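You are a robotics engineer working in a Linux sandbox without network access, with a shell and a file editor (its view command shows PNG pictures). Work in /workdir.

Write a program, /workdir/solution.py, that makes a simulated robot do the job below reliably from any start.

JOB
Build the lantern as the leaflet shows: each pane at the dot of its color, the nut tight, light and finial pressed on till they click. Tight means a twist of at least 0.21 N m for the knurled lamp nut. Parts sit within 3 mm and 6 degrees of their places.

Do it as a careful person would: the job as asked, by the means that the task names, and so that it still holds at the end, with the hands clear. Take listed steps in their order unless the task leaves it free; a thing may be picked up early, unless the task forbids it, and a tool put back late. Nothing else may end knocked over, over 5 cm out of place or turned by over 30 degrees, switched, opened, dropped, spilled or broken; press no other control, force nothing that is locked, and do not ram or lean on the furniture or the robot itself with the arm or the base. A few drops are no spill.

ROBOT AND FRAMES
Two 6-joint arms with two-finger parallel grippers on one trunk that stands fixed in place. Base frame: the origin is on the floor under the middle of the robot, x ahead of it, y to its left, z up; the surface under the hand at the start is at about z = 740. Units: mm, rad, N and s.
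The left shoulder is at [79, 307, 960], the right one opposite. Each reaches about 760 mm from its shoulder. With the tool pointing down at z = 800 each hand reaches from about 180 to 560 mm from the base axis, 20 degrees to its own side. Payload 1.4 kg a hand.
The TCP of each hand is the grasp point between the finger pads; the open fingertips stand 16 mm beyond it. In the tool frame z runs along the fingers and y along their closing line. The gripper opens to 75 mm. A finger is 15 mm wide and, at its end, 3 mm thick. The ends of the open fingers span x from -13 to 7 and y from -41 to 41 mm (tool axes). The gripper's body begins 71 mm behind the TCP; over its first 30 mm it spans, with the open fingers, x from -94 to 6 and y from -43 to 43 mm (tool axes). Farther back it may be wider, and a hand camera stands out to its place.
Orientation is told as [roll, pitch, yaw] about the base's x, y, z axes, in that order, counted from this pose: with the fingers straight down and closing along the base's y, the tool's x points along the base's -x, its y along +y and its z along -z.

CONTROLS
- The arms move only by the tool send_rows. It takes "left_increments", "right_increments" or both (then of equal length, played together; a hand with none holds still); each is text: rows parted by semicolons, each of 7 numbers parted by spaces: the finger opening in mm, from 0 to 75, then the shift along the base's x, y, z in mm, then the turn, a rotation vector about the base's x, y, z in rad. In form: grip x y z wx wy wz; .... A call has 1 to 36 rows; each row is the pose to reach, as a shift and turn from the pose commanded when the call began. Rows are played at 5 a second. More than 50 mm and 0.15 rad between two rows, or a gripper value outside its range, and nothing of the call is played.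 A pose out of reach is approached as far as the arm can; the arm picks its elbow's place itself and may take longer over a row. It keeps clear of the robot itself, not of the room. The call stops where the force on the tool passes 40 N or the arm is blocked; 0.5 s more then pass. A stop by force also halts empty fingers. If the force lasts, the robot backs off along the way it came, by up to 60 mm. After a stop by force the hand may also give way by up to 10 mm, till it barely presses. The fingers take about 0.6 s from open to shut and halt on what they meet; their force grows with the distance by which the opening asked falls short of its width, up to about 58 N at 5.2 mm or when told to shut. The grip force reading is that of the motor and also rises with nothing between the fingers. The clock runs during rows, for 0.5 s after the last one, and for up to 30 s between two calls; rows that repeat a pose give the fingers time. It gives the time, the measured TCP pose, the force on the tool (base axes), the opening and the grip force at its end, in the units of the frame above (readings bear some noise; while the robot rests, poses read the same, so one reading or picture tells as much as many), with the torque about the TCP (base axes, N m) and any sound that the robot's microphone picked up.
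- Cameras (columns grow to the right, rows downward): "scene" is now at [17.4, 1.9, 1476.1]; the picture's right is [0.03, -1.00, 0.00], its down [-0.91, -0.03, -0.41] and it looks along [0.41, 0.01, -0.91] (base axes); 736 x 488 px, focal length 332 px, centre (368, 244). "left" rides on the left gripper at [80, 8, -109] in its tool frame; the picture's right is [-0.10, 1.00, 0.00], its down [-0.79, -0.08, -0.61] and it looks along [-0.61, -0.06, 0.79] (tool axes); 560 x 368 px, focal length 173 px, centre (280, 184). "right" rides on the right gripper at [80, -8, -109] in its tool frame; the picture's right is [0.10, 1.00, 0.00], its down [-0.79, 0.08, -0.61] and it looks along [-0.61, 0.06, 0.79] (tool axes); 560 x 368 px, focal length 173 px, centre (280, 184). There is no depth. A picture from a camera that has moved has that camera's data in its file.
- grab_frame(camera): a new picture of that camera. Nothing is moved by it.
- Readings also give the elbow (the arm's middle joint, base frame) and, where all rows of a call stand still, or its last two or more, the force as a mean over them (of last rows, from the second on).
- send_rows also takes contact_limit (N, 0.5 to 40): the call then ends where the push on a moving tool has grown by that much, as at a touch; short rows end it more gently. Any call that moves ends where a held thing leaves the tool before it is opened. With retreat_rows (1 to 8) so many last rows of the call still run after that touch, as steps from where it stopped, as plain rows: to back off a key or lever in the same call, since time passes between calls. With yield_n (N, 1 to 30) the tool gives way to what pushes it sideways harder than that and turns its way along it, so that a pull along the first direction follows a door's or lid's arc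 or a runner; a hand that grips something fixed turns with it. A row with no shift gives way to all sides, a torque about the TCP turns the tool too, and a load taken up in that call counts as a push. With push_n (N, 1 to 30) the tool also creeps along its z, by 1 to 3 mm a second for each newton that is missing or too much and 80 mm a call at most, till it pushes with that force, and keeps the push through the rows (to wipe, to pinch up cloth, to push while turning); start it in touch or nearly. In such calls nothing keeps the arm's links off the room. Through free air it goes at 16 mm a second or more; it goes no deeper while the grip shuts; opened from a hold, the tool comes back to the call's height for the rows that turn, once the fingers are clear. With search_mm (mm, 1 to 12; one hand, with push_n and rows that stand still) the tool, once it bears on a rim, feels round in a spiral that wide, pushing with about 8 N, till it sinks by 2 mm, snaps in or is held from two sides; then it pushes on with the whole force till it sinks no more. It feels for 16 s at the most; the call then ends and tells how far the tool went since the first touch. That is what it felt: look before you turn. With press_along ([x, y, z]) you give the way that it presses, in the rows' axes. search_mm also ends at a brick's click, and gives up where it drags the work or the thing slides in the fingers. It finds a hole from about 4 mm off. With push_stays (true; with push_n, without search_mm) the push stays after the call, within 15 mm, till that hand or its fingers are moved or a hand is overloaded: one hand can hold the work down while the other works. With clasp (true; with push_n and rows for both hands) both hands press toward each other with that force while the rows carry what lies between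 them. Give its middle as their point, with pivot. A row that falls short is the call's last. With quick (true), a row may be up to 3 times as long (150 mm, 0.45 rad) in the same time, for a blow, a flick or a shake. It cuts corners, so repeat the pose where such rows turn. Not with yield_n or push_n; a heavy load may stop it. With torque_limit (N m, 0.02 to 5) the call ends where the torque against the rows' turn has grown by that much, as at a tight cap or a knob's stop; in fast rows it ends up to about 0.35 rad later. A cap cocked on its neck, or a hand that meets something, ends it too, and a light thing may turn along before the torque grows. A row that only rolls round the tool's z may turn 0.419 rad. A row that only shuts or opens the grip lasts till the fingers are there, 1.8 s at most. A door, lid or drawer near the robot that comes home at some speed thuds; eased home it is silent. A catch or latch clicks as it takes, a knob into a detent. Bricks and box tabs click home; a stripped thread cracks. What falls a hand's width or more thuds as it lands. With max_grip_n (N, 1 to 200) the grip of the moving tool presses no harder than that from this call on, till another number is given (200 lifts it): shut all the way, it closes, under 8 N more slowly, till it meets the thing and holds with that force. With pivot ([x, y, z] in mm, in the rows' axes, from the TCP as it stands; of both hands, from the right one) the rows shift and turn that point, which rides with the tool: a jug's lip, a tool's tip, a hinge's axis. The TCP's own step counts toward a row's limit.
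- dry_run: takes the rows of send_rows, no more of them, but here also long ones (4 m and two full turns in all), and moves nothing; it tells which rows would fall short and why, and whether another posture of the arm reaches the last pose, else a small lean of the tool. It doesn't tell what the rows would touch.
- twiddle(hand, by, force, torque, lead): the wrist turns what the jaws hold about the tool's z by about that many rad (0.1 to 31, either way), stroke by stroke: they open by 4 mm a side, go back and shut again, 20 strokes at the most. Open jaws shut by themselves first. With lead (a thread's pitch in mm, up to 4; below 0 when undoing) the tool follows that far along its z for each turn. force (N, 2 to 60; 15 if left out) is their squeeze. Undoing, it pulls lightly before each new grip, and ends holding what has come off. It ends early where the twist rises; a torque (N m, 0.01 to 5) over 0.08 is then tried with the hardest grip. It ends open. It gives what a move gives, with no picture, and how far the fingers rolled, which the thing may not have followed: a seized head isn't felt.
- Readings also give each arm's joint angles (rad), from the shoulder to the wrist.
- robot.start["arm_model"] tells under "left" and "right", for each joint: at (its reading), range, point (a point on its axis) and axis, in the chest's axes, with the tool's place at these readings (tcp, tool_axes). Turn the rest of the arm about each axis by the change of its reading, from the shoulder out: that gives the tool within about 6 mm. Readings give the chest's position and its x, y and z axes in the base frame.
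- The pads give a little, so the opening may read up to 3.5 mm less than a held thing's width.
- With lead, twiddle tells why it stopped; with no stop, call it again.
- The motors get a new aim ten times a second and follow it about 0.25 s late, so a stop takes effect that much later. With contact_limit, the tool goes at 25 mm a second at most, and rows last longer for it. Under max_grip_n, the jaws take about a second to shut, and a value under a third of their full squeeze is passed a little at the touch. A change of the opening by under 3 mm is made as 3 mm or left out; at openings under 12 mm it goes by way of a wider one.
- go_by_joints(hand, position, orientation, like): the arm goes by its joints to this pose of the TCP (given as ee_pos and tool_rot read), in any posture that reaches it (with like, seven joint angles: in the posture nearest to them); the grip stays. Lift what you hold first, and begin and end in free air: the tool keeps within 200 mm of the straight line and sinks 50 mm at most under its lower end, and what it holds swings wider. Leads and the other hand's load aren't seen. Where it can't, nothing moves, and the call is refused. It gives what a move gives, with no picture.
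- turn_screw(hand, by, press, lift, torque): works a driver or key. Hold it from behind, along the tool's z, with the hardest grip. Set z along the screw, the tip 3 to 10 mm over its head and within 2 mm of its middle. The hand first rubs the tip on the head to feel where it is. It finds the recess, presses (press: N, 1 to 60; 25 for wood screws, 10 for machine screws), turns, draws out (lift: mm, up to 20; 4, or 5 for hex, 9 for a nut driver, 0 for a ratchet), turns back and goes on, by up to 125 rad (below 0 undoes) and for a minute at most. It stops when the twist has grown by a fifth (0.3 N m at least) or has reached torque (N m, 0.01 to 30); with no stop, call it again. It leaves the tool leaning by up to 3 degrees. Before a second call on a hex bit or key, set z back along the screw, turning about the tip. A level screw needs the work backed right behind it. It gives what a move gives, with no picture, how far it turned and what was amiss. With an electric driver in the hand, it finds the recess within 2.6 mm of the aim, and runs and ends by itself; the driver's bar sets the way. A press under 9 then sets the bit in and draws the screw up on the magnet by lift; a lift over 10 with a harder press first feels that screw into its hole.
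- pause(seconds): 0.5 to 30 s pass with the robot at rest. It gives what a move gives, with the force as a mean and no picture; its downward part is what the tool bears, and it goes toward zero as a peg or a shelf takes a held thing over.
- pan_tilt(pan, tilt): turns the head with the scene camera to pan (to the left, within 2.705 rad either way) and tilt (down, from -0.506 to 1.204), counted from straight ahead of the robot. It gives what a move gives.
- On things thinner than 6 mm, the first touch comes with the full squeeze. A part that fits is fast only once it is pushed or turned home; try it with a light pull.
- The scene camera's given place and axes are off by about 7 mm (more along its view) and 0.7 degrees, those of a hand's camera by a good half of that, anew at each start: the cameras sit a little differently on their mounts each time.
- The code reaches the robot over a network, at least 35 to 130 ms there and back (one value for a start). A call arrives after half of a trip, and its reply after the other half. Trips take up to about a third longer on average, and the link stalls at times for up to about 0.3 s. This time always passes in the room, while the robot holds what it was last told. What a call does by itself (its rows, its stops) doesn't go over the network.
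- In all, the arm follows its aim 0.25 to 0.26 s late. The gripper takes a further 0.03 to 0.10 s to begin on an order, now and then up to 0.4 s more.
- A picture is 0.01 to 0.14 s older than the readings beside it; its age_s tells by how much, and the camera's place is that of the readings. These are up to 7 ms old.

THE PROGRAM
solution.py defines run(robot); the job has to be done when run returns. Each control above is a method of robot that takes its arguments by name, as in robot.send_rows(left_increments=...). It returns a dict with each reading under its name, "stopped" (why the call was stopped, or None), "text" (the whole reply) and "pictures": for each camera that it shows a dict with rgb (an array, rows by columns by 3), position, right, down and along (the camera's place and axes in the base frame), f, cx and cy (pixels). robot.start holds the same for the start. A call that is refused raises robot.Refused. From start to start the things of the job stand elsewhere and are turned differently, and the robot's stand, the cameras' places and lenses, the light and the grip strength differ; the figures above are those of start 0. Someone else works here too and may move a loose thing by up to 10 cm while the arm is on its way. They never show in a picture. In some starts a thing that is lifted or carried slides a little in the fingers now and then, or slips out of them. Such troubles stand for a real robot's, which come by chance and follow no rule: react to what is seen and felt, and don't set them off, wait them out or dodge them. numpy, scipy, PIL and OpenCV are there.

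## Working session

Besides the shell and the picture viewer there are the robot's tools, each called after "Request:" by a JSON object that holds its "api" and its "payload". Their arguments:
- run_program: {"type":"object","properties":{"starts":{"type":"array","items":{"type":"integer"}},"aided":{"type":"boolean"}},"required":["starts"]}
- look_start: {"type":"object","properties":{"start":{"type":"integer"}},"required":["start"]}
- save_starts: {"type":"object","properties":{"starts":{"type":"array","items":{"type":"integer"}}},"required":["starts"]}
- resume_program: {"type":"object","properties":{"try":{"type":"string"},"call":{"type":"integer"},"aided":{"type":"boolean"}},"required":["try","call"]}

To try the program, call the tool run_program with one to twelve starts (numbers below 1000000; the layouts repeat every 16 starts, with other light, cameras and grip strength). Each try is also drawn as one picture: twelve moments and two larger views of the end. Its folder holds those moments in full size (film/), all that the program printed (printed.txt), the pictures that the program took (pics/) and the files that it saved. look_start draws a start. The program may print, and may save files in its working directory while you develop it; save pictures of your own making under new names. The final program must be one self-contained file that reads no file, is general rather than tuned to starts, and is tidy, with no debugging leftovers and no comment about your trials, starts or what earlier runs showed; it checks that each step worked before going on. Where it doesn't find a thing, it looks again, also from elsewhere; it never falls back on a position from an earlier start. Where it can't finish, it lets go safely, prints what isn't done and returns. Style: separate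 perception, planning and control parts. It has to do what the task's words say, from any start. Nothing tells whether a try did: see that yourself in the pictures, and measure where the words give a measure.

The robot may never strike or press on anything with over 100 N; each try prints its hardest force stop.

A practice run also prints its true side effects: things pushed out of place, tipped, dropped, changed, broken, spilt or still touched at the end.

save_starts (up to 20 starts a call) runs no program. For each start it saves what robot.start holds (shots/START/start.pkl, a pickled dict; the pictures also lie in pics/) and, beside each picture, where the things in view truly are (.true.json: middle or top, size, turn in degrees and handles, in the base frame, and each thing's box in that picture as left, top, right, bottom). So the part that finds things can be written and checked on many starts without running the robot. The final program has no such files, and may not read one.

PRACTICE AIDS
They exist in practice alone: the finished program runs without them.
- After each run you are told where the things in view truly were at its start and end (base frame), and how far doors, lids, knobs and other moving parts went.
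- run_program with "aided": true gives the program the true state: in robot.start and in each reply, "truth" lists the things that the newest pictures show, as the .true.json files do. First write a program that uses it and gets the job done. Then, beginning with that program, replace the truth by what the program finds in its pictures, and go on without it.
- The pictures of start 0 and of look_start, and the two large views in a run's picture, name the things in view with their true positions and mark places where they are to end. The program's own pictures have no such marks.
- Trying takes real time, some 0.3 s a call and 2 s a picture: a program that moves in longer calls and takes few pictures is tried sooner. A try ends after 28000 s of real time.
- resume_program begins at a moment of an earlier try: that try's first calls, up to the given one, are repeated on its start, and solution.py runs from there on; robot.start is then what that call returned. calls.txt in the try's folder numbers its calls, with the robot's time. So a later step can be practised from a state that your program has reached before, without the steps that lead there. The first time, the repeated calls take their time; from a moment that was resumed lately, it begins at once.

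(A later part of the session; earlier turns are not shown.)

```bash
cd /workdir; cat dev/p3_vision.py dev/p4_parts.py | head -c 29900
```

```text
# =============================================================================
# Perception, part 1: pictures, and fitting shapes to their edges.
# =============================================================================

def recent(method):
    """A property that is kept for the last few objects asked."""
    return property(functools.lru_cache(maxsize=3)(method))


class View:
    """A picture, with its lens and the best known pose of its camera (right, down, along)."""

    OPPONENT = np.array([[0.3, 0.55, 0.15], [0.75, -0.75, 0.0], [0.3, 0.3, -0.6]], np.float32)

    def __init__(self, picture):
        self.rgb = np.asarray(picture["rgb"])
        self.focal = float(picture["f"])
        self.centre = np.array([picture["cx"], picture["cy"]]) - 0.5
        axes = np.column_stack([picture["right"], picture["down"], picture["along"]])
        self.told = frame(picture["position"], nearest_rotation(axes))
        self.pose = self.told
        self.size = np.array(self.rgb.shape[1::-1])
        self.blockers = []

    @recent
    def image(self):
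        """Brightness and two opponent colours, scaled so that edges are as steep in dim or soft pictures as in others."""
        image = cv2.GaussianBlur(self.rgb.astype(np.float32) @ self.OPPONENT.T, (0, 0), 0.5)
        fine, coarse = (np.hypot(*np.gradient(layer)) for layer in (image[..., 0], cv2.GaussianBlur(image[..., 0], (0, 0), 1.5)))
        steep = coarse >= np.percentile(coarse, 98)
        softness = 1.5 / math.sqrt(np.clip((fine[steep].sum() / (coarse[steep].sum() + 1)) ** 2 - 1, 0.6, 2.25))
        return image * np.float32(120.0 * softness / max(np.percentile(self.rgb[::4, ::4, 1], 70), 20.0))

    def pixels(self, local):
        return local[..., :2] / np.maximum(local[..., 2:], 1.0) * self.focal + self.centre

    def project(self, points):
        return self.pixels(apply(inverse(self.pose), points))

    def rays(self, pixels):
        slope = (np.asarray(pixels, float) - self.centre) / self.focal
        return np.concatenate([slope, np.ones_like(slope[..., :1])], axis=-1) @ self.pose[:3, :3].T

    def on_plane(self, pixels, z):
        rays = self.rays(pixels)
        return self.pose[:3, 3] + rays * (z - self.pose[2, 3]) / np.minimum(rays[..., 2:], -1e-3)

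    def inside(self, pixels, border=3):
        return np.all((pixels > border) & (pixels < self.size - 1 - border), axis=-1)

    @staticmethod
    def sample(image, pixels):
        count = pixels.size // 2
        grid = np.resize(pixels.astype(np.float32), (count // 256 + 1, 256, 2))
        values = cv2.remap(image, grid, None, cv2.INTER_LINEAR, borderMode=cv2.BORDER_REPLICATE)
        return values.reshape((-1,) + image.shape[2:])[:count].reshape(pixels.shape[:-1] + image.shape[2:])

    def blocked(self, local):
        """Which points (camera axes) are out of the picture or behind the robot's own hands."""
        hidden = ~self.inside(self.pixels(local)) | (local[:, 2] < 15)
        for shape, in_camera, margin in self.blockers:
            back = inverse(in_camera)
            hidden |= shape.hides(apply(back, local), back[:3, 3], margin)
        return hidden

    def normals(self, local, tangents):
        along = tangents[..., :2] * local[..., 2:] - local[..., :2] * tangents[..., 2:]
        return unit(along[..., ::-1] * [-1, 1])

    def find_edges(self, pixels, normals, reach):
        """Offsets along the normals to the likeliest edges, and how clear each is (0 to 1)."""
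        steps = np.arange(-math.ceil(reach * 2) - 2, math.ceil(reach * 2) + 3) * 0.5
        across = pixels[:, None] + normals[:, None] * steps[:, None]
        side = (normals[:, ::-1] * [0.7, -0.7])[:, None]
        profile = sum(self.sample(self.image, across + side * k) for k in (-1, 0, 1)) / 3
        slope = np.linalg.norm(profile[:, 2:] - profile[:, :-2], axis=2)
        before, here, after = slope[:, :-2], slope[:, 1:-1], slope[:, 2:]
        offsets = steps[2:-2] + 0.25 * (before - after) / np.minimum(before + after - 2 * here, -1e-3)
        clarity = np.where((here >= before) & (here > after), here ** 2 / (here ** 2 + 10.0 ** 2), 0)
        best = np.argmax(clarity * here ** 0.25 * np.exp(-(steps[2:-2] / reach) ** 2), axis=1)
        rows = np.arange(len(pixels))
        return np.clip(offsets[rows, best], -reach - 1, reach + 1), clarity[rows, best]

    @recent
    def colours(self):
        return Colours(self)

    @recent
    def strength(self):
        """How clear an edge is at each pixel, times the cosine and the sine of twice its direction."""
        gx = cv2.Sobel(self.image, cv2.CV_32F, 1, 0, scale=1 / 8)
        gy = cv2.Sobel(self.image, cv2.CV_32F, 0, 1, scale=1 / 8)
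        ones = np.ones(3, np.float32)
        xx, yy, xy = (gx * gx) @ ones, (gy * gy) @ ones, (gx * gy) @ ones
        scale = 1 / (xx + yy + 7.0 ** 2)
        cosine, sine = (cv2.GaussianBlur(part * scale, (0, 0), 0.8) for part in (xx - yy, 2 * xy))
        return np.dstack([cosine, sine])

    def match(self, points, tangents, in_camera):
        """Mean edge strength under the given edge points, for each of many poses (n x 4 x 4)."""
        axes = in_camera[:, :3, :3].transpose(0, 2, 1)
        local = points @ axes + in_camera[:, None, :3, 3]
        normals = self.normals(local, tangents @ axes)
        pixels = np.clip(np.rint(self.pixels(local)).astype(int), 0, self.size - 1)
        (cosine, sine), (x, y) = np.moveaxis(self.strength[pixels[..., 1], pixels[..., 0]], -1, 0), np.moveaxis(normals, -1, 0)
        return (cosine * (x * x - y * y) + sine * 2 * x * y).mean(axis=1)


def hidden_by(things, points, eye, margin=0.8):
    """Which points lie behind these things, as seen from eye."""
    hidden = np.zeros(len(points), bool)
    rays, distances = unit(points - eye), np.linalg.norm(points - eye, axis=1)
    for thing in things:
        line, radius = thing.middle - eye, thing.shape.radius + margin
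        along = rays @ line
        near = ~hidden & (line @ line - along ** 2 < radius ** 2) & (along - radius < distances) & (along > -radius)
        if near.any():
            back = inverse(thing.pose)
            hidden[near] = thing.shape.hides(apply(back, points[near]), apply(back, eye), margin)
    return hidden


def visible_edges(group, things, eye, hidden=lambda points: np.zeros(len(points), bool)):
    """Points and tangents (base frame) along those edges of the group that show from eye."""
    found = []
    for thing in group:
        points, tangents = thing.shape.edges_from(apply(inverse(thing.pose), eye))
        edges = np.c_[apply(thing.pose, points), tangents @ thing.pose[:3, :3].T]
        edges = edges[~hidden(edges[:, :3])]
        found.append(edges[~hidden_by([other for other in things if other is not thing], edges[:, :3], eye)])
    return np.hsplit(np.vstack(found), 2)


class Outline:
    """The edges of a group of things that a view should show."""

    def __init__(self, view, group, things=()):
        self.view, back = view, inverse(view.pose)
        self.points, self.tangents = visible_edges(group, things, view.pose[:3, 3],
                                                   lambda points: view.blocked(apply(back, points)))

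    def scores(self, to_camera, most=140):
        """How well the edges show, summed, for each of many maps from the base frame to the camera's."""
        if not len(self.points):
            return np.zeros(len(to_camera))
        chosen = np.linspace(0, len(self.points) - 1, min(most, len(self.points))).astype(int)
        return len(self.points) * np.concatenate([self.view.match(self.points[chosen], self.tangents[chosen], part)
                                                  for part in np.array_split(to_camera, len(to_camera) // 500 + 1)])


class Fit:
    """The outcome of fit_edges: parameters, their covariance, and per outline its points and hits."""

    def __init__(self, values, covariance, hits, counts):
        self.values, self.covariance = values, covariance
        self.hits, self.counts = np.array(hits), np.array(counts)

    def quality(self, which=slice(None), prior=3):
        """The share of the expected edges that show, over the chosen outlines."""
        return float(np.sum(self.hits[which]) / (np.sum(self.counts[which]) + prior))


def fit_edges(outlines, to_cameras, spread, start=None, reaches=(2.5, 1.8, 1.3, 1.2)):
    """Adjust parameters till the outlines lie on edges in the pictures.

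    to_cameras(values) gives for each outline the map from its points to its camera's axes;
    spread is the prior standard deviation of each parameter about zero.
    """
    spread = np.asarray(spread, float)
    values = np.zeros(len(spread)) if start is None else np.array(start, float)
    pixel_noise = 0.6
    for reach in reaches:
        found = []
        for outline, to_camera in zip(outlines, to_cameras(values)):
            view, local = outline.view, apply(to_camera, outline.points)
            pixels, normals = view.pixels(local), view.normals(local, outline.tangents @ to_camera[:3, :3].T)
            offsets, clarity = view.find_edges(pixels, normals, reach) if len(local) else ([], [])
            found.append((normals, (pixels * normals).sum(axis=1) + offsets, clarity))

        def misses(trial):
            return np.concatenate([
                (outline.view.pixels(apply(to_camera, outline.points)) * normals).sum(axis=1) - lines
                for outline, (normals, lines, _), to_camera in zip(outlines, found, to_cameras(trial))])

        clarity = np.concatenate([entry[2] for entry in found])
        miss = misses(values)
        slopes = np.column_stack([(misses(values + step) - miss) / 1e-3 for step in np.diag(spread * 1e-3)])
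        scaled = values / spread
        for width in (0.5 * reach, 0.35 * reach, 0.3 * reach):
            weights = clarity / (1 + (miss / width) ** 2) ** 2 / pixel_noise ** 2
            information = slopes.T @ (slopes * weights[:, None]) + np.eye(len(spread))
            step = -np.linalg.solve(information, slopes.T @ (weights * miss) + scaled)
            scaled, miss = scaled + step, miss + slopes @ step
        values = scaled * spread
    counts = [len(outline.points) for outline in outlines]
    hits = [part.sum() for part in np.split(clarity * (np.abs(miss) < 0.7), np.cumsum(counts)[:-1])]
    return Fit(values, np.linalg.inv(information) * np.outer(spread, spread), hits, counts)


# =============================================================================
# The kit. A part's origin is on its axis, on the face it rests on; the base's is on its top.
# =============================================================================

TABLE = 740.0
BASE_TOP = TABLE + 24
NUT_SEAT, THREAD_START, THREAD_TOP, ROD_TIP = 128.0, 133.5, 139.0, 167.5
PITCH = 1.0
POST_RING, DOT_RING = 68.0, 72.0
POST_HEIGHT, TENON, PIN = 96.0, 16.0, 8.5
PANE_WIDTH, PANE_HEIGHT = 57.0, 95.0


def rectangle(half_x, half_y):
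    return np.array([(half_x, half_y), (-half_x, half_y), (-half_x, -half_y), (half_x, -half_y)])


def ring_shape(profile, bore, spacing=3.0):
    shape = Shape().lathe(profile, spacing)
    return shape.circle((0, 0, 0), bore, spacing).circle((0, 0, profile[-1][1]), bore, spacing)


def base_shape():
    shape = Shape().prism(regular_polygon(95, 6, 30 * DEG), -22, 0, 6)
    for k in range(6):
        corner = (30 + 60 * k) * DEG
        shape.loop(at_height(regular_polygon(8.25, 3, corner + math.pi, heading(corner) * POST_RING), 0))
        shape.circle(heading(60 * k * DEG) * DOT_RING, 6.4)
    shape.lathe([(4.7, 0), (4.7, THREAD_TOP - 1)], 5, rims=False)
    return shape.lathe([(2.8, THREAD_TOP - 1), (2.8, ROD_TIP)], 2.5, rims=False).circle((0, 0, ROD_TIP), 2.8)


def post_shape():
    """A hexagonal bar with a groove in every other face (one faces x), a pin and a tenon."""
    shape = Shape()
    half = np.array([(5.05, 2.65), (9.53, 2.65), (9.53, 5.5)])
    thirds = [rotation(UP * k * 120 * DEG)[:2, :2] for k in range(3)]
    wing = np.vstack([half, (half * (1, -1))[::-1] @ thirds[1].T])
    outline = np.vstack([wing @ third.T for third in thirds])
    for third in thirds:
        shape.prism(wing @ third.T, 0, POST_HEIGHT)
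    shape.prism(outline[[0, 5, 6, 11, 12, 17]], 0, POST_HEIGHT)
    shape.loop(at_height(outline, 0), 1.7).loop(at_height(outline, POST_HEIGHT), 1.7)
    for k, corner in enumerate(outline):
        if k % 6 not in (0, 5):
            shape.line((*corner, 0), (*corner, POST_HEIGHT), 7)
    shape.lathe([(3, POST_HEIGHT), (3, POST_HEIGHT + 2.5), (1, POST_HEIGHT + PIN)], 1.7, rims=False)
    shape.prism(regular_polygon(8.4, 3, math.pi), 3 - TENON, 0, 1.7)
    tip = at_height(regular_polygon(6.0, 3, math.pi), -TENON)
    return shape.loop(tip, 1.7).solid(np.vstack([tip, at_height(regular_polygon(8.4, 3, math.pi), 3 - TENON)]))


def roof_shape():
    shape = Shape().prism(regular_polygon(88, 6), 0, 7.5, 6).lathe([(22, 7.5), (22, 22)])
    for centre in regular_polygon(POST_RING, 6):
        shape.circle((*centre, 0), 3.8).circle((*centre, 7.5), 3.8)
    return shape.circle((0, 0, 0), 5.2).circle((0, 0, 22), 5.2)


def finial_shape():
    shape = Shape().lathe([(8, 0), (8, 9), (5, 12.3), (9, 17.8), (9, 22.4), (1.8, 30.3)], 1.5, rims=False)
    return shape.circle((0, 0, 0), 8, 1.5).circle((0, 0, 9), 8, 1.5).circle((0, 0, 0), 3.0, 1.5)


def leaflet_shape():
    """A card that leans back on its prop; its face looks toward -x."""
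    face = np.array([(0, -210, 0), (0, 210, 0), (150, 210, 257), (150, -210, 257)], float)
    return Shape().solid(np.vstack([face, face[:2] + (160, 0, 0)]))


SHAPES = {
    "base": base_shape(),
    "light": ring_shape([(24.7, 0), (24.7, 15), (13.8, 15), (13.8, 21.7)], 5.1),
    "tube": ring_shape([(19, 0), (19, 60)], 15.5),
    "post": post_shape(),
    "pane": Shape().prism(rectangle(PANE_WIDTH / 2, 2), 0, PANE_HEIGHT, 3),
    "roof": roof_shape(),
    "cap": ring_shape([(20, 0), (20, 5), (15.1, 9.8)], 5.1),
    "nut": ring_shape([(13.9, 0), (13.9, 10.8)], 5.1, 2.0),
    "bead": ring_shape([(9.3, 0), (12, 2.8), (12, 14.8), (9.2, 18)], 3.1, 2.0),
    "finial": finial_shape(),
    "post rack": Shape().prism(rectangle(69, 44), 0, 24, 5),
    "pane rack": Shape().prism(rectangle(39.6, 104.6), 0, 24, 5),
    "leaflet": leaflet_shape(),
    "stand": Shape().box((-200, -420, 600), (154, 420, 860)),
    "unseen": Shape().box((160, -800, TABLE), (900, 800, BASE_TOP + ROD_TIP)),
}

# What stands in the racks, how deep, and where.
RACKS = {
    "post rack": ("post", TENON + 1, [upright((x, y, 23.3), 120 * DEG) for x in (-48, 0, 48) for y in (-24, 24)]),
    "pane rack": ("pane", 18.0, [upright((0, y, 6)) for y in np.linspace(-85, 85, 6)]),
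}


def lying(height, lift=0.0):
    """A part on its side, its own z along x and its own x downward."""
    return frame((0, 0, height), (0, math.pi / 2 - lift, 0))


# For each kind its colour, and the ways it rests on the table: a pose, and the turn after which that looks the same.
LOOKS = {
    "base": ("warm", [(frame(UP * (BASE_TOP - TABLE)), 60)]),
    "roof": ("warm", [(np.eye(4), 60)]),
    "post rack": ("warm", [(np.eye(4), 360)]),
    "pane rack": ("vivid", [(np.eye(4), 180)]),
    "light": ("pale", [(np.eye(4), 0)]),
    "tube": ("pale", [(np.eye(4), 0), (lying(19), 180)]),
    "cap": ("warm", [(np.eye(4), 0)]),
    "nut": ("warm", [(np.eye(4), 0)]),
    "bead": ("teal", [(np.eye(4), 0), (lying(12), 180)]),
    "finial": ("warm", [(lying(8, 3 * DEG), 360), (np.eye(4), 0)]),
    "post": ("warm", [(lying(9.5), 360), (lying(9.5) @ upright((0, 0, 0), math.pi), 360)]),
    "pane": ("vivid", [(lying(2) @ upright((0, 0, 0), math.pi / 2), 180)]),
}

# How a part is held: width and height of the grip, how far the fingertips reach beyond it, the tilt of the
# tool that suits it best, the squeeze (N), the number of turns about its axis that map it on itself,
# and whether it has to be pressed on till it clicks.
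Handling = collections.namedtuple("Handling", "width height beyond tilt squeeze turns clicks")
HANDLING = {
    "light": Handling(49.0, 16.0, 6.0, 55, 58, 24, True),
    "tube": Handling(38.0, 50.0, 6.0, 60, 15, 24, False),
    "post": Handling(19.0, 68.0, 6.0, 35, 58, 3, False),
    "pane": Handling(4.0, 76.0, 6.0, 35, 58, 2, False),
    "roof": Handling(44.0, 17.5, 6.0, 30, 58, 6, False),
    "cap": Handling(40.0, 8.8, 6.0, 20, 58, 24, False),
    "nut": Handling(27.5, 11.0, 6.0, 20, 58, 24, False),
    "bead": Handling(24.0, 12.5, 6.0, 20, 58, 24, False),
    "finial": Handling(18.0, 19.0, 4.5, 55, 58, 24, True),
}

# The grips that differ by more than their tilt: heading about the part's axis (degrees), shift, width, cost and skew.
Way = collections.namedtuple("Way", "yaw shift width cost skew", defaults=(0, (0, 0, 0), None, 0.0, 0))
WAYS = {"light": [Way(shift=(-2.5, 0, 0))],
        "post": [Way(30), Way(90), Way(0, width=22, cost=3), Way(60, width=22, cost=3)],
        "pane": [Way(), Way(shift=(10, 0, 5), cost=0.3), Way(shift=(17, 0, 9), cost=0.9)],
        "roof": [Way(0), Way(20), Way(40)]}

# Grips that only serve to bring a lying part out of a corner.
ROUGH_WAYS = {"finial": [Way(shift=(0, 0, -14), width=16)] + [Way(skew=skew, cost=1) for skew in (-35, -18, 18, 35)]
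              + [Way(shift=(0, 0, -4), width=30, cost=2, skew=90)],
              "post": [Way(yaw, (0, 0, z), skew=skew) for yaw in (30, 90) for z in (-55, 15) for skew in (-20, 0, 20)],
              "bead": [Way(skew=-25), Way(skew=25), Way(shift=(0, 0, -3.5), width=18, skew=90)],
              "tube": [Way(shift=(0, 0, -40)), Way(shift=(0, 0, -20), width=60, skew=90)]}


class Thing:
    """A part or a fixture, where it is believed to be, and the place in a fixture that it fills."""

    def __init__(self, kind, pose, shape=None):
        self.kind, self.pose = kind, pose
        self.shape = shape or SHAPES[kind]
        self.place, self.seated, self.presses = None, False, 0
        self.dot = None
        self.sure, self.hints = True, []

    @property
    def middle(self):
        return apply(self.pose, self.shape.middle)

    @property
    def carrier(self):
        return self.place.carrier if self.place else None


# Where the way into a place narrows: the height above the seat, how well the part has to be centred there,
# and whether it can be felt in (a tall part in a soft wrist only skids away).
Gate = collections.namedtuple("Gate", "height tolerance feel", defaults=(True,))


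class Place:
    """Where a part can go: a pose in a fixture or on the table, and the gates above it, highest first.

    Below the height safe the part is guided all the way, and only has to be pushed or let go.
    """

    def __init__(self, kind, local, gates=(), carrier=None, dot=None):
        self.kind, self.local, self.gates, self.carrier, self.dot = kind, local, gates, carrier, dot
        self.entry = gates[0].height if gates else 0.0
        self.safe = min(gates[-1].height - 3, 43.0 if kind == "light" else 25.0) if gates else 0.0
        self.tip = -UP * TENON * (kind == "post")

    @property
    def pose(self):
        return self.carrier.pose @ self.local if self.carrier else self.local

    def hitches(self, lowest, highest):
        """The shifts from the seat at which a part may come to rest: on its way down, or askew on the last gate."""
        aside = np.arange(-2, 2.1, 0.25) * self.gates[0].tolerance
        return np.vstack([np.outer(np.arange(lowest - 1, highest, 0.5), UP),
                          [(x, y, self.gates[-1].height) for x in aside for y in aside if aside[-1] > 4] or UP * 0])


def as_delivered(kind):
    """A thing of this kind, with what stands in it."""
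    group = [Thing(kind, np.eye(4))]
    content, depth, poses = RACKS.get(kind, (None, 0.0, []))
    for pose in poses:
        group.append(Thing(content, pose))
        group[-1].place = Place(content, pose, [Gate(depth, 0.7, content == "post")], group[0])
    return group


def leaflet_steps(base):
    """The steps of the leaflet; each is a list of places, to be filled in any order."""
    def on_rod(kind, height, *gates, yaw=0.0):
        return [Place(kind, upright(UP * height, yaw), [Gate(top - height, *rest) for top, *rest in gates], base)]

    sides = np.arange(6) * 60 * DEG
    posts = [Place("post", upright(heading(a) * POST_RING, a), [Gate(TENON, 0.7)], base) for a in sides + 30 * DEG]
    panes = [Place("pane", upright(heading(a) * POST_RING * math.cos(30 * DEG), a + 90 * DEG),
                   [Gate(POST_HEIGHT, 0.7, False)], base, dot) for dot, a in enumerate(sides)]
    over_thread = (ROD_TIP, 1.5), (THREAD_TOP, 0.8)
    return [on_rod("light", 0.0, *over_thread), on_rod("tube", 16.0, (ROD_TIP, 6.0), (22.0, 0.9, False)), posts, panes,
            on_rod("roof", POST_HEIGHT, *over_thread, (POST_HEIGHT + PIN, 1.2), yaw=30 * DEG),
            on_rod("cap", 118.0, *over_thread), on_rod("nut", THREAD_START, *over_thread),
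            on_rod("bead", THREAD_TOP, (ROD_TIP, 0.5)), on_rod("finial", 157.0, (ROD_TIP, 0.5))]
```

```bash
cd /workdir; cat dev/p5_see.py dev/p5b_find.py
```

```text
# =============================================================================
# Perception, part 2: where things stand, and how a part lies in the hand.
# =============================================================================

def motions_about(pose, radius, spacing, turns=((0, 0, 0),), axes=(0, 1)):
    """Rigid motions that turn about the pose's origin and shift over a grid along two of its axes."""
    line = np.arange(-round(radius / spacing), round(radius / spacing) + 1) * spacing
    shifts = np.zeros((len(line) ** 2, 4, 4))
    shifts[:, list(axes), 3] = list(itertools.product(line, line))
    return pose @ np.concatenate([frame(turn=turn) + shifts for turn in turns]) @ inverse(pose)


def turns_up_to(angle, step, axis=UP):
    return np.linspace(-angle, angle, 2 * math.ceil(angle / step) + 1)[:, None] * axis


def best_motion(outlines, motions, doubt=0.06):
    """Of many rigid motions, the one after which the outlines show best; small ones are favoured."""
    points = np.vstack([outline.points for outline in outlines])
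    if not len(points):
        return np.eye(4)
    scores = sum(outline.scores(inverse(outline.view.pose) @ motions) for outline in outlines) / (len(points) + 10)
    corners = np.c_[[points.min(axis=0), points.max(axis=0)], [1, 1]].T
    sizes = np.linalg.norm(motions @ corners - corners, axis=1).mean(axis=1)
    return motions[np.argmax(scores - doubt * sizes / max(sizes.max(), 1e-6))]


def moved(group, things, motion):
    """Copies of the group after the motion, and the things with these copies in their place."""
    copies = [Thing(thing.kind, motion @ thing.pose, thing.shape) for thing in group]
    return copies, copies + [thing for thing in things if thing not in group]


def locate(views, group, things, radius=6.0, turn=0.0, spread=(4, 4, 0.7, 0.003, 0.003, 0.1)):
    """Look for things that stand together near where they are believed; gives their motion and the fit."""
    anchor = upright(group[0].middle)
    spacing = max(0.8, min(length(group[0].middle - view.pose[:3, 3]) / view.focal for view in views))
    guess = best_motion([Outline(view, group, things) for view in views],
                        motions_about(anchor, radius, spacing, turns_up_to(turn, 2 * spacing / group[0].shape.radius)))
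    group, things = moved(group, things, guess)
    anchor = guess @ anchor

    def motion(step):
        return nudged(anchor, step) @ inverse(anchor)

    fit = fit_edges([Outline(view, group, things) for view in views],
                    lambda step: [inverse(view.pose) @ motion(step) for view in views], spread)
    return motion(fit.values) @ guess, fit


def register(outline, anchor, slide=6.0, sweep=1.5 * DEG):
    """The step that puts a camera right by the outline of known things, and how well they then show.

    Either the camera is a little off its reckoned pose, or the things have slid about anchor.
    """
    pose = outline.view.pose
    turns = np.arange(-sweep, sweep, 0.9 / outline.view.focal)
    searches = [np.eye(4)[None], pose @ np.array([frame(turn=(a, b, 0)) for a in turns for b in turns]) @ inverse(pose),
                motions_about(anchor, slide, 1.2, turns_up_to(0.5 * slide * DEG, 1.2 * DEG))]
    best = None
    for motions in searches:
        fit = fit_edges([outline], lambda step: [inverse(nudged(pose, step))], (4, 4, 3, 0.015, 0.015, 0.025),
                        difference(inverse(best_motion([outline], motions)) @ pose, pose))
        if best is None or fit.quality() > best.quality() + 0.01:
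            best = fit
    return best.values, best.quality()


def fit_mount(view, side, gap):
    """How the hand's camera sits off its drawn place, judged by the fingers in its picture."""
    drawn = Calibration.MOUNTS[side]
    outline = Outline(view, [Thing("fingers", view.pose @ inverse(drawn), Hand.outline(side, gap))])
    shifts = np.array(list(itertools.product(np.arange(-8, 8.1, 0.7), np.arange(-8, 8.1, 0.7), range(-10, 11, 2))))
    to_cameras = np.tile(inverse(view.pose), (len(shifts), 1, 1))
    to_cameras[:, :3, 3] -= shifts
    return fit_edges([outline], lambda step: [inverse(view.pose @ frame(step[:3], step[3:]))], Calibration.SPREAD[12:18],
                     np.r_[shifts[outline.scores(to_cameras).argmax()], 0, 0, 0], (2.0, 1.5, 1.2, 1.2))


def sight(view, thing, things, sweep):
    """The pose of a thing in the axes of a camera that may be turned off by sweep, and how well it shows."""
    turns = np.array(list(itertools.product(*[np.arange(-sweep, sweep, 0.5 * DEG)] * 2, (-sweep / 3, 0, sweep / 3))))
    motions = np.tile(np.eye(4), (len(turns), 1, 1))
    motions[:, :3, :3] = Rotation.from_rotvec(turns).as_matrix()
    guess = best_motion([Outline(view, [thing], things)], view.pose @ motions @ inverse(view.pose), 0.0)
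    back, pose = inverse(view.pose), guess @ thing.pose
    fit = fit_edges([Outline(view, *moved([thing], things, guess))], lambda step: [back @ nudged(pose, step) @ inverse(pose)],
                    (10, 10, 10, 0.1, 0.1, 0.1), reaches=(5.0, 4.0, 3.0, 2.0, 1.5, 1.2))
    return back @ nudged(pose, fit.values), fit.quality()


def set_right(view, landmarks, things, slide=6.0):
    """Put a view's camera right by landmarks; gives its motion and how well they show."""
    step, quality = register(Outline(view, landmarks, things), upright(landmarks[0].pose[:3, 3]), slide)
    reckoned, view.pose = view.pose, nudged(view.pose, step)
    return view.pose @ inverse(reckoned), quality


def fit_seated(views, thing, things, shifts):
    """Where a part is that may be off its believed pose by one of the shifts, and how well it shows."""
    outlines = [Outline(view, [thing], things) for view in views]
    guess = best_motion(outlines, np.array([frame(shift) for shift in shifts]))
    pose = guess @ thing.pose
    group, things = moved([thing], things, guess)
    fit = fit_edges([Outline(view, group, things) for view in views],
                    lambda step: [inverse(view.pose) @ nudged(pose, step) @ inverse(pose) for view in views],
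                    (0.7, 0.7, 2.0, 0.015, 0.015, 0.03))
    return nudged(pose, fit.values), fit.quality()


Sighting = collections.namedtuple("Sighting", "in_tool tool slid part marks")


def fit_load(views, kind, in_tool, mount, landmarks, things, slide=4.0):
    """Fit a held part and the landmarks about it in the holder's view (the first) and in others.

    The part may have slid between the pads by that much; if it is hidden, it is taken not to have. Gives its pose
    in the tool, the pose of that tool, how the landmarks have slid, and how well part and landmarks show.
    """
    held = Thing(kind, views[0].pose @ inverse(mount) @ in_tool)
    anchor = upright(landmarks[0].pose[:3, 3])
    marks = [Outline(view, landmarks, things + [held]) for view in views]
    steps, qualities = zip(*(register(outline, anchor) for outline in marks))
    reckoned = [view.pose for view in views]
    for view, step in zip(views, steps):
        view.pose = nudged(view.pose, step)
    tool = views[0].pose @ inverse(mount)
    held.pose = tool @ in_tool
    large = held.shape.radius > 30
    turns = turns_up_to(slide * 1.5 * DEG * (large or slide > 8), 1.5 * DEG, np.array([0.0, 1.0, 0.0]))
    if large and slide > 8:
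        turns = np.vstack([turns, turns_up_to(12 * DEG, 1.5 * DEG, in_tool[:3, 2])])
    parts = [Outline(view, [held], things) for view in views]
    if sum(len(outline.points) for outline in parts) < (45 if large else 20):
        return Sighting(in_tool, tool, np.eye(4), 1.0, min(qualities))
    held.pose = best_motion(parts, motions_about(tool @ frame(Hand.PINCH), slide, 0.8, turns, (0, 2)), 0.1) @ held.pose
    in_tool = inverse(tool) @ held.pose
    parts = [Outline(view, [held], things) for view in views]

    def unpack(values):
        grasp = turned_about(shifted(in_tool, values[:3]), Hand.PINCH, values[3:6])
        slid = anchor @ upright((*values[6:8], 0), values[8]) @ inverse(anchor)
        return grasp, slid, [nudged(pose, step) for pose, step in zip(reckoned, values[9:].reshape(-1, 6))]

    def to_cameras(values):
        grasp, slid, cameras = unpack(values)
        motion = cameras[0] @ inverse(held.pose @ inverse(grasp) @ mount)
        return [inverse(camera) @ motion for camera in cameras] + [inverse(camera) @ slid for camera in cameras]

    camera_spread = np.tile([1.0, 1.0, 1.0, 0.005, 0.005, 0.005], len(views))
    fit = fit_edges(parts + marks, to_cameras,
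                    np.r_[2.0, 0.5, 2.0, 0.015, 0.06 if large else 0.02, 0.015, 2.0, 2.0, 0.02, camera_spread],
                    np.r_[np.zeros(9), np.ravel(steps)])
    grasp, slid, cameras = unpack(fit.values)
    note('   fit', np.array([fit.quality(k) for k in range(len(parts + marks))]), fit.counts, 'sd', np.sqrt(np.diag(fit.covariance))[:3])
    return Sighting(grasp, cameras[0] @ inverse(mount), slid, fit.quality(slice(len(views))),
                    min(fit.quality(k) for k in range(len(views), 2 * len(views))))


# =============================================================================
# Perception, part 3: finding things anywhere on the table.
# =============================================================================

def table_grid(spacing, low=(150, -620), high=(760, 505)):
    return np.array([(x, y, TABLE) for x in np.arange(low[0], high[0], spacing)
                     for y in np.arange(low[1], high[1], spacing)])


def ramp(values, low, high):
    return np.clip((values - low) / (high - low), 0, 1)


class Colours:
    """A view's pixels by colour, told from the colour of the bare table."""

    def __init__(self, view):
        logs = np.log(cv2.GaussianBlur(view.rgb.astype(np.float32), (0, 0), 0.7) + 8)
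        tints = np.dstack([logs[..., 0] - logs[..., 1], logs[..., 2] - logs[..., 1], logs[..., 1]])
        local = apply(inverse(view.pose), table_grid(12, (220, -400), (600, 400)))
        local = local[~view.blocked(local)]
        if len(local) > 20:
            samples = view.sample(tints, view.pixels(local))
            samples = samples[samples[:, 0] <= np.percentile(samples[:, 0], 50)]
            tints -= np.median(samples, axis=0)
        self.tints = tints[..., :2]
        red, blue, bright = np.moveaxis(tints, -1, 0)
        vivid = np.hypot(red, blue)
        grey = ramp(red + 0.5 * blue, 0.04, 0.11) * ramp(-vivid, -0.3, -0.22)
        self.maps = {"warm": ramp(red - 0.6 * blue, 0.2, 0.38) * ramp(-red, -0.9, -0.7),
                     "teal": ramp(-red, 0.25, 0.55) * ramp(blue, -0.15, 0.0),
                     "pale": grey,
                     "vivid": ramp(vivid, 0.16, 0.3)}
        self.bare = (vivid < 0.07) & (bright > -1.0)
        self.table = self._table_top()

    def _table_top(self):
        _, labels, sizes, _ = cv2.connectedComponentsWithStats(
            cv2.erode(self.bare.astype(np.uint8), np.ones((7, 7), np.uint8)))
        wide = np.flatnonzero(sizes[1:, cv2.CC_STAT_AREA] > 600) + 1
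        mask = np.zeros(labels.shape, np.uint8)
        if len(wide):
            cv2.fillConvexPoly(mask, cv2.convexHull(cv2.findNonZero(np.isin(labels, wide).astype(np.uint8))), 1)
        return cv2.dilate(mask, np.ones((7, 7), np.uint8)).astype(np.float32)


def silhouette(view, things, blockers=()):
    """A mask of the pixels that these things cover."""
    mask = np.zeros(view.rgb.shape[:2], np.uint8)
    back = inverse(view.pose)
    for shape, in_camera in [(thing.shape, back @ thing.pose) for thing in things] + [b[:2] for b in blockers]:
        for hull in shape.hulls:
            local = apply(in_camera, hull)
            ahead, behind = local[local[:, 2] > 10], local[local[:, 2] <= 10][:, None]
            if len(ahead):
                cuts = ahead + (behind - ahead) * (ahead[:, 2:] - 10) / (ahead - behind)[..., 2:]
                corners = (8 * view.pixels(np.vstack([ahead, *cuts]))).astype(np.int32)
                cv2.fillConvexPoly(mask, cv2.convexHull(corners), 1, shift=3)
    return mask


def grown(mask, pixels):
    return cv2.dilate(mask, cv2.getStructuringElement(cv2.MORPH_ELLIPSE, (2 * pixels + 1,) * 2))


def explained(view, things):
    """The pixels that are off the table, or show one of these things or the robot's hands."""
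    return (grown(silhouette(view, things, view.blockers), 2) > 0) | (view.colours.table == 0)


def patches(view, kind, things, points):
    """Which points lie by an unexplained patch of this kind's colour."""
    colour = (view.colours.maps[LOOKS[kind][0]] > 0.5) & ~explained(view, things)
    patch = grown(cv2.erode(colour.astype(np.uint8), np.ones((3, 3), np.uint8)), 7).astype(np.float32)
    return (view.sample(patch, view.project(points)) > 0.5) & ~view.blocked(apply(inverse(view.pose), points))


def overlap(view, group, colour, known):
    """How well (0 to 1) the group's silhouette matches a patch of its colour, where nothing else is known."""
    mask = silhouette(view, group)
    about = grown(mask, int(np.clip(math.sqrt(mask.sum()) / 4, 3, 10))) - mask
    inside, about = (mask > 0) & ~known, (about > 0) & ~known
    return float(colour[inside].sum() / (0.8 * inside.sum() + 0.2 * mask.sum() + colour[about].sum() + 1))


def proposals(view, colour, known, group, rest, period, count):
    """The places and turns on the table at which the group would best cover a patch of its colour."""
    shape = group[0].shape
    inner = np.vstack([apply(inverse(group[0].pose) @ thing.pose, thing.shape.inner[:24 if thing is group[0] else 4])
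                       for thing in group])
    probes = np.vstack([inner, shape.middle + (inner - shape.middle) * np.clip(1 + 35 / shape.radius, 1.6, 2.6)])
    spots = table_grid(np.clip(shape.radius / 4, 4, 16))
    spots = spots[view.inside(view.project(spots), 0) & (apply(inverse(view.pose), spots)[:, 2] > 30)]
    near = grown(colour * ~known, 2 if shape.radius < 40 else 20)
    spots = spots[(view.sample(view.colours.table, view.project(spots)) > 0.5)
                  & (view.sample(near, view.project(spots + UP * apply(rest, shape.middle)[2])) > 0.5)]
    if not len(spots):
        return []
    layers = np.dstack([colour * ~known, ~known]).astype(np.float32)
    layers[[0, -1]] = layers[:, [0, -1]] = 0
    yaws = np.arange(0, max(period, 1), 30 if shape.radius < 30 else 12) * DEG
    merits, chosen = [], []
    for yaw in yaws:
        found = view.sample(layers, view.project(spots[:, None] + apply(upright((0, 0, 0), yaw) @ rest, probes)))
        inside, outside = (part.mean(axis=1) for part in np.split(found, 2, axis=1))
        merits.append(inside[:, 0] / (0.7 * inside[:, 1] + 0.3) - 0.6 * outside[:, 0] / (0.7 * outside[:, 1] + 0.3))
    merits = np.array(merits)
    while len(chosen) < count and merits.max() > 0.25:
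        turn, spot = np.unravel_index(merits.argmax(), merits.shape)
        chosen.append(upright(spots[spot], yaws[turn]) @ rest)
        alike = np.abs(wrap(yaws - yaws[turn], max(period, 1) * DEG)) < (20 if shape.radius > 30 else 40) * DEG
        merits[np.ix_(alike, np.linalg.norm(spots - spots[spot], axis=1) < min(1.5 * shape.radius, 35))] = 0
    return chosen


Find = collections.namedtuple("Find", "score pose")


def search(view, group, things, rests, count=6):
    """Where on the table the view shows the group, best first; things are those already known."""
    radius = group[0].shape.radius
    colour = view.colours.maps[LOOKS[group[0].kind][0]]
    known, finds = explained(view, things), []
    for rest, period in rests:
        for pose in proposals(view, colour, known, group, rest, period, count):
            copies, about = moved(group, things, pose @ inverse(group[0].pose))
            motion, fit = locate([view], copies, about, np.clip(radius / 4, 6, 24),
                                 (period > 0) * 16 * DEG, (4, 4, 3, 0.01, 0.01, 0.1))
            match = overlap(view, moved(copies, [], motion)[0], colour, known)
            finds.append(Find(fit.quality(prior=8) * match, levelled(motion, pose) @ pose))
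    return sorted(finds, key=lambda find: -find.score)


def weigh(finds, thing):
    """The finds, best first, with half the weight of the thing's hints from earlier views added; they become hints in turn."""
    def alike(a, b):
        apart = length(apply(a.pose, thing.shape.middle) - apply(b.pose, thing.shape.middle))
        return apart < 15 and (b.score < 0 or a.pose[:3, 2] @ b.pose[:3, 2] > 0.5)

    finds = [find for k, find in enumerate(finds) if not any(alike(find, better) for better in finds[:k])]
    weighed = [Find(find.score + 0.5 * sum(hint.score for hint in thing.hints if alike(find, hint)), find.pose)
               for find in finds]
    thing.hints += [find for find in finds if find.score > 0.17]
    return sorted(weighed, key=lambda find: -find.score)


def levelled(motion, pose):
    """The part of a motion of something at pose that keeps it on the table."""
    end = (motion @ pose)[:3, 3]
    return turned_about(frame((*(end - pose[:3, 3])[:2], 0)), end, UP * rotation_vector(motion)[2])


def find_leaflet(view):
    """The pose at which the leaflet's border best has card inside and bare table outside."""
    def border(inset):
        foot = [(0.5 * inset, y, 0.86 * inset) for y in np.linspace(-190, 190, 10)]
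        return np.array(foot + [(0.5 * up, side * (210 - inset), 0.86 * up) for side in (-1, 1) for up in (20, 50, 80)])

    spots = table_grid(8, (450, -350), (800, 350))
    card, bare = view.colours.maps["pale"], view.colours.bare.astype(np.float32)
    best = Find(-1.0, None)
    for yaw in np.arange(-40, 41, 2.5) * DEG:
        inside, outside = (view.project(spots[:, None] + apply(upright((0, 0, 0), yaw), border(k))) for k in (9, -9))
        merits = (view.sample(card, inside) * view.sample(bare, outside)).mean(axis=1)
        if merits.max() > best.score:
            best = Find(merits.max(), upright(spots[merits.argmax()], yaw))
    return best.pose


def shows(view, points, things):
    """Which points the view has a free sight of."""
    return ~view.blocked(apply(inverse(view.pose), points)) & ~hidden_by(things, points, view.pose[:3, 3])


def hue_of(views, points, things):
    """The hue (rad) of the most vivid of these points, over the views that show them."""
    tints = np.vstack([view.sample(view.colours.tints, view.project(points[shows(view, points, things)])) for view in views])
    vivid = np.linalg.norm(tints, axis=1)
    return azimuth(tints[vivid >= np.median(vivid)].mean(axis=0)) if len(tints) else np.nan


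def dot_hues(views, base, things):
    patch = at_height(regular_polygon(2.0, 6), 1.0)
    return np.array([hue_of(views, apply(base.pose, patch + heading(k * 60 * DEG) * DOT_RING), things) for k in range(6)])


def pane_hues(views, panes, things):
    sheet = np.array([(x, 0, z) for x in range(-22, 23, 4) for z in range(58, 93, 4)], float)
    return np.array([hue_of(views, apply(pane.pose, sheet), [thing for thing in things if thing is not pane])
                     for pane in panes])


def match_hues(first, second):
    """For each of the first hues its partner among the second, and by how much the next best pairing is worse."""
    misses = np.nan_to_num(wrap(first[:, None] - second) ** 2)
    orders = np.array(list(itertools.permutations(range(len(second)))))
    costs = misses[np.arange(len(first)), orders].sum(axis=1)
    return orders[costs.argmin()], np.sort(costs)[1] - costs.min()
```

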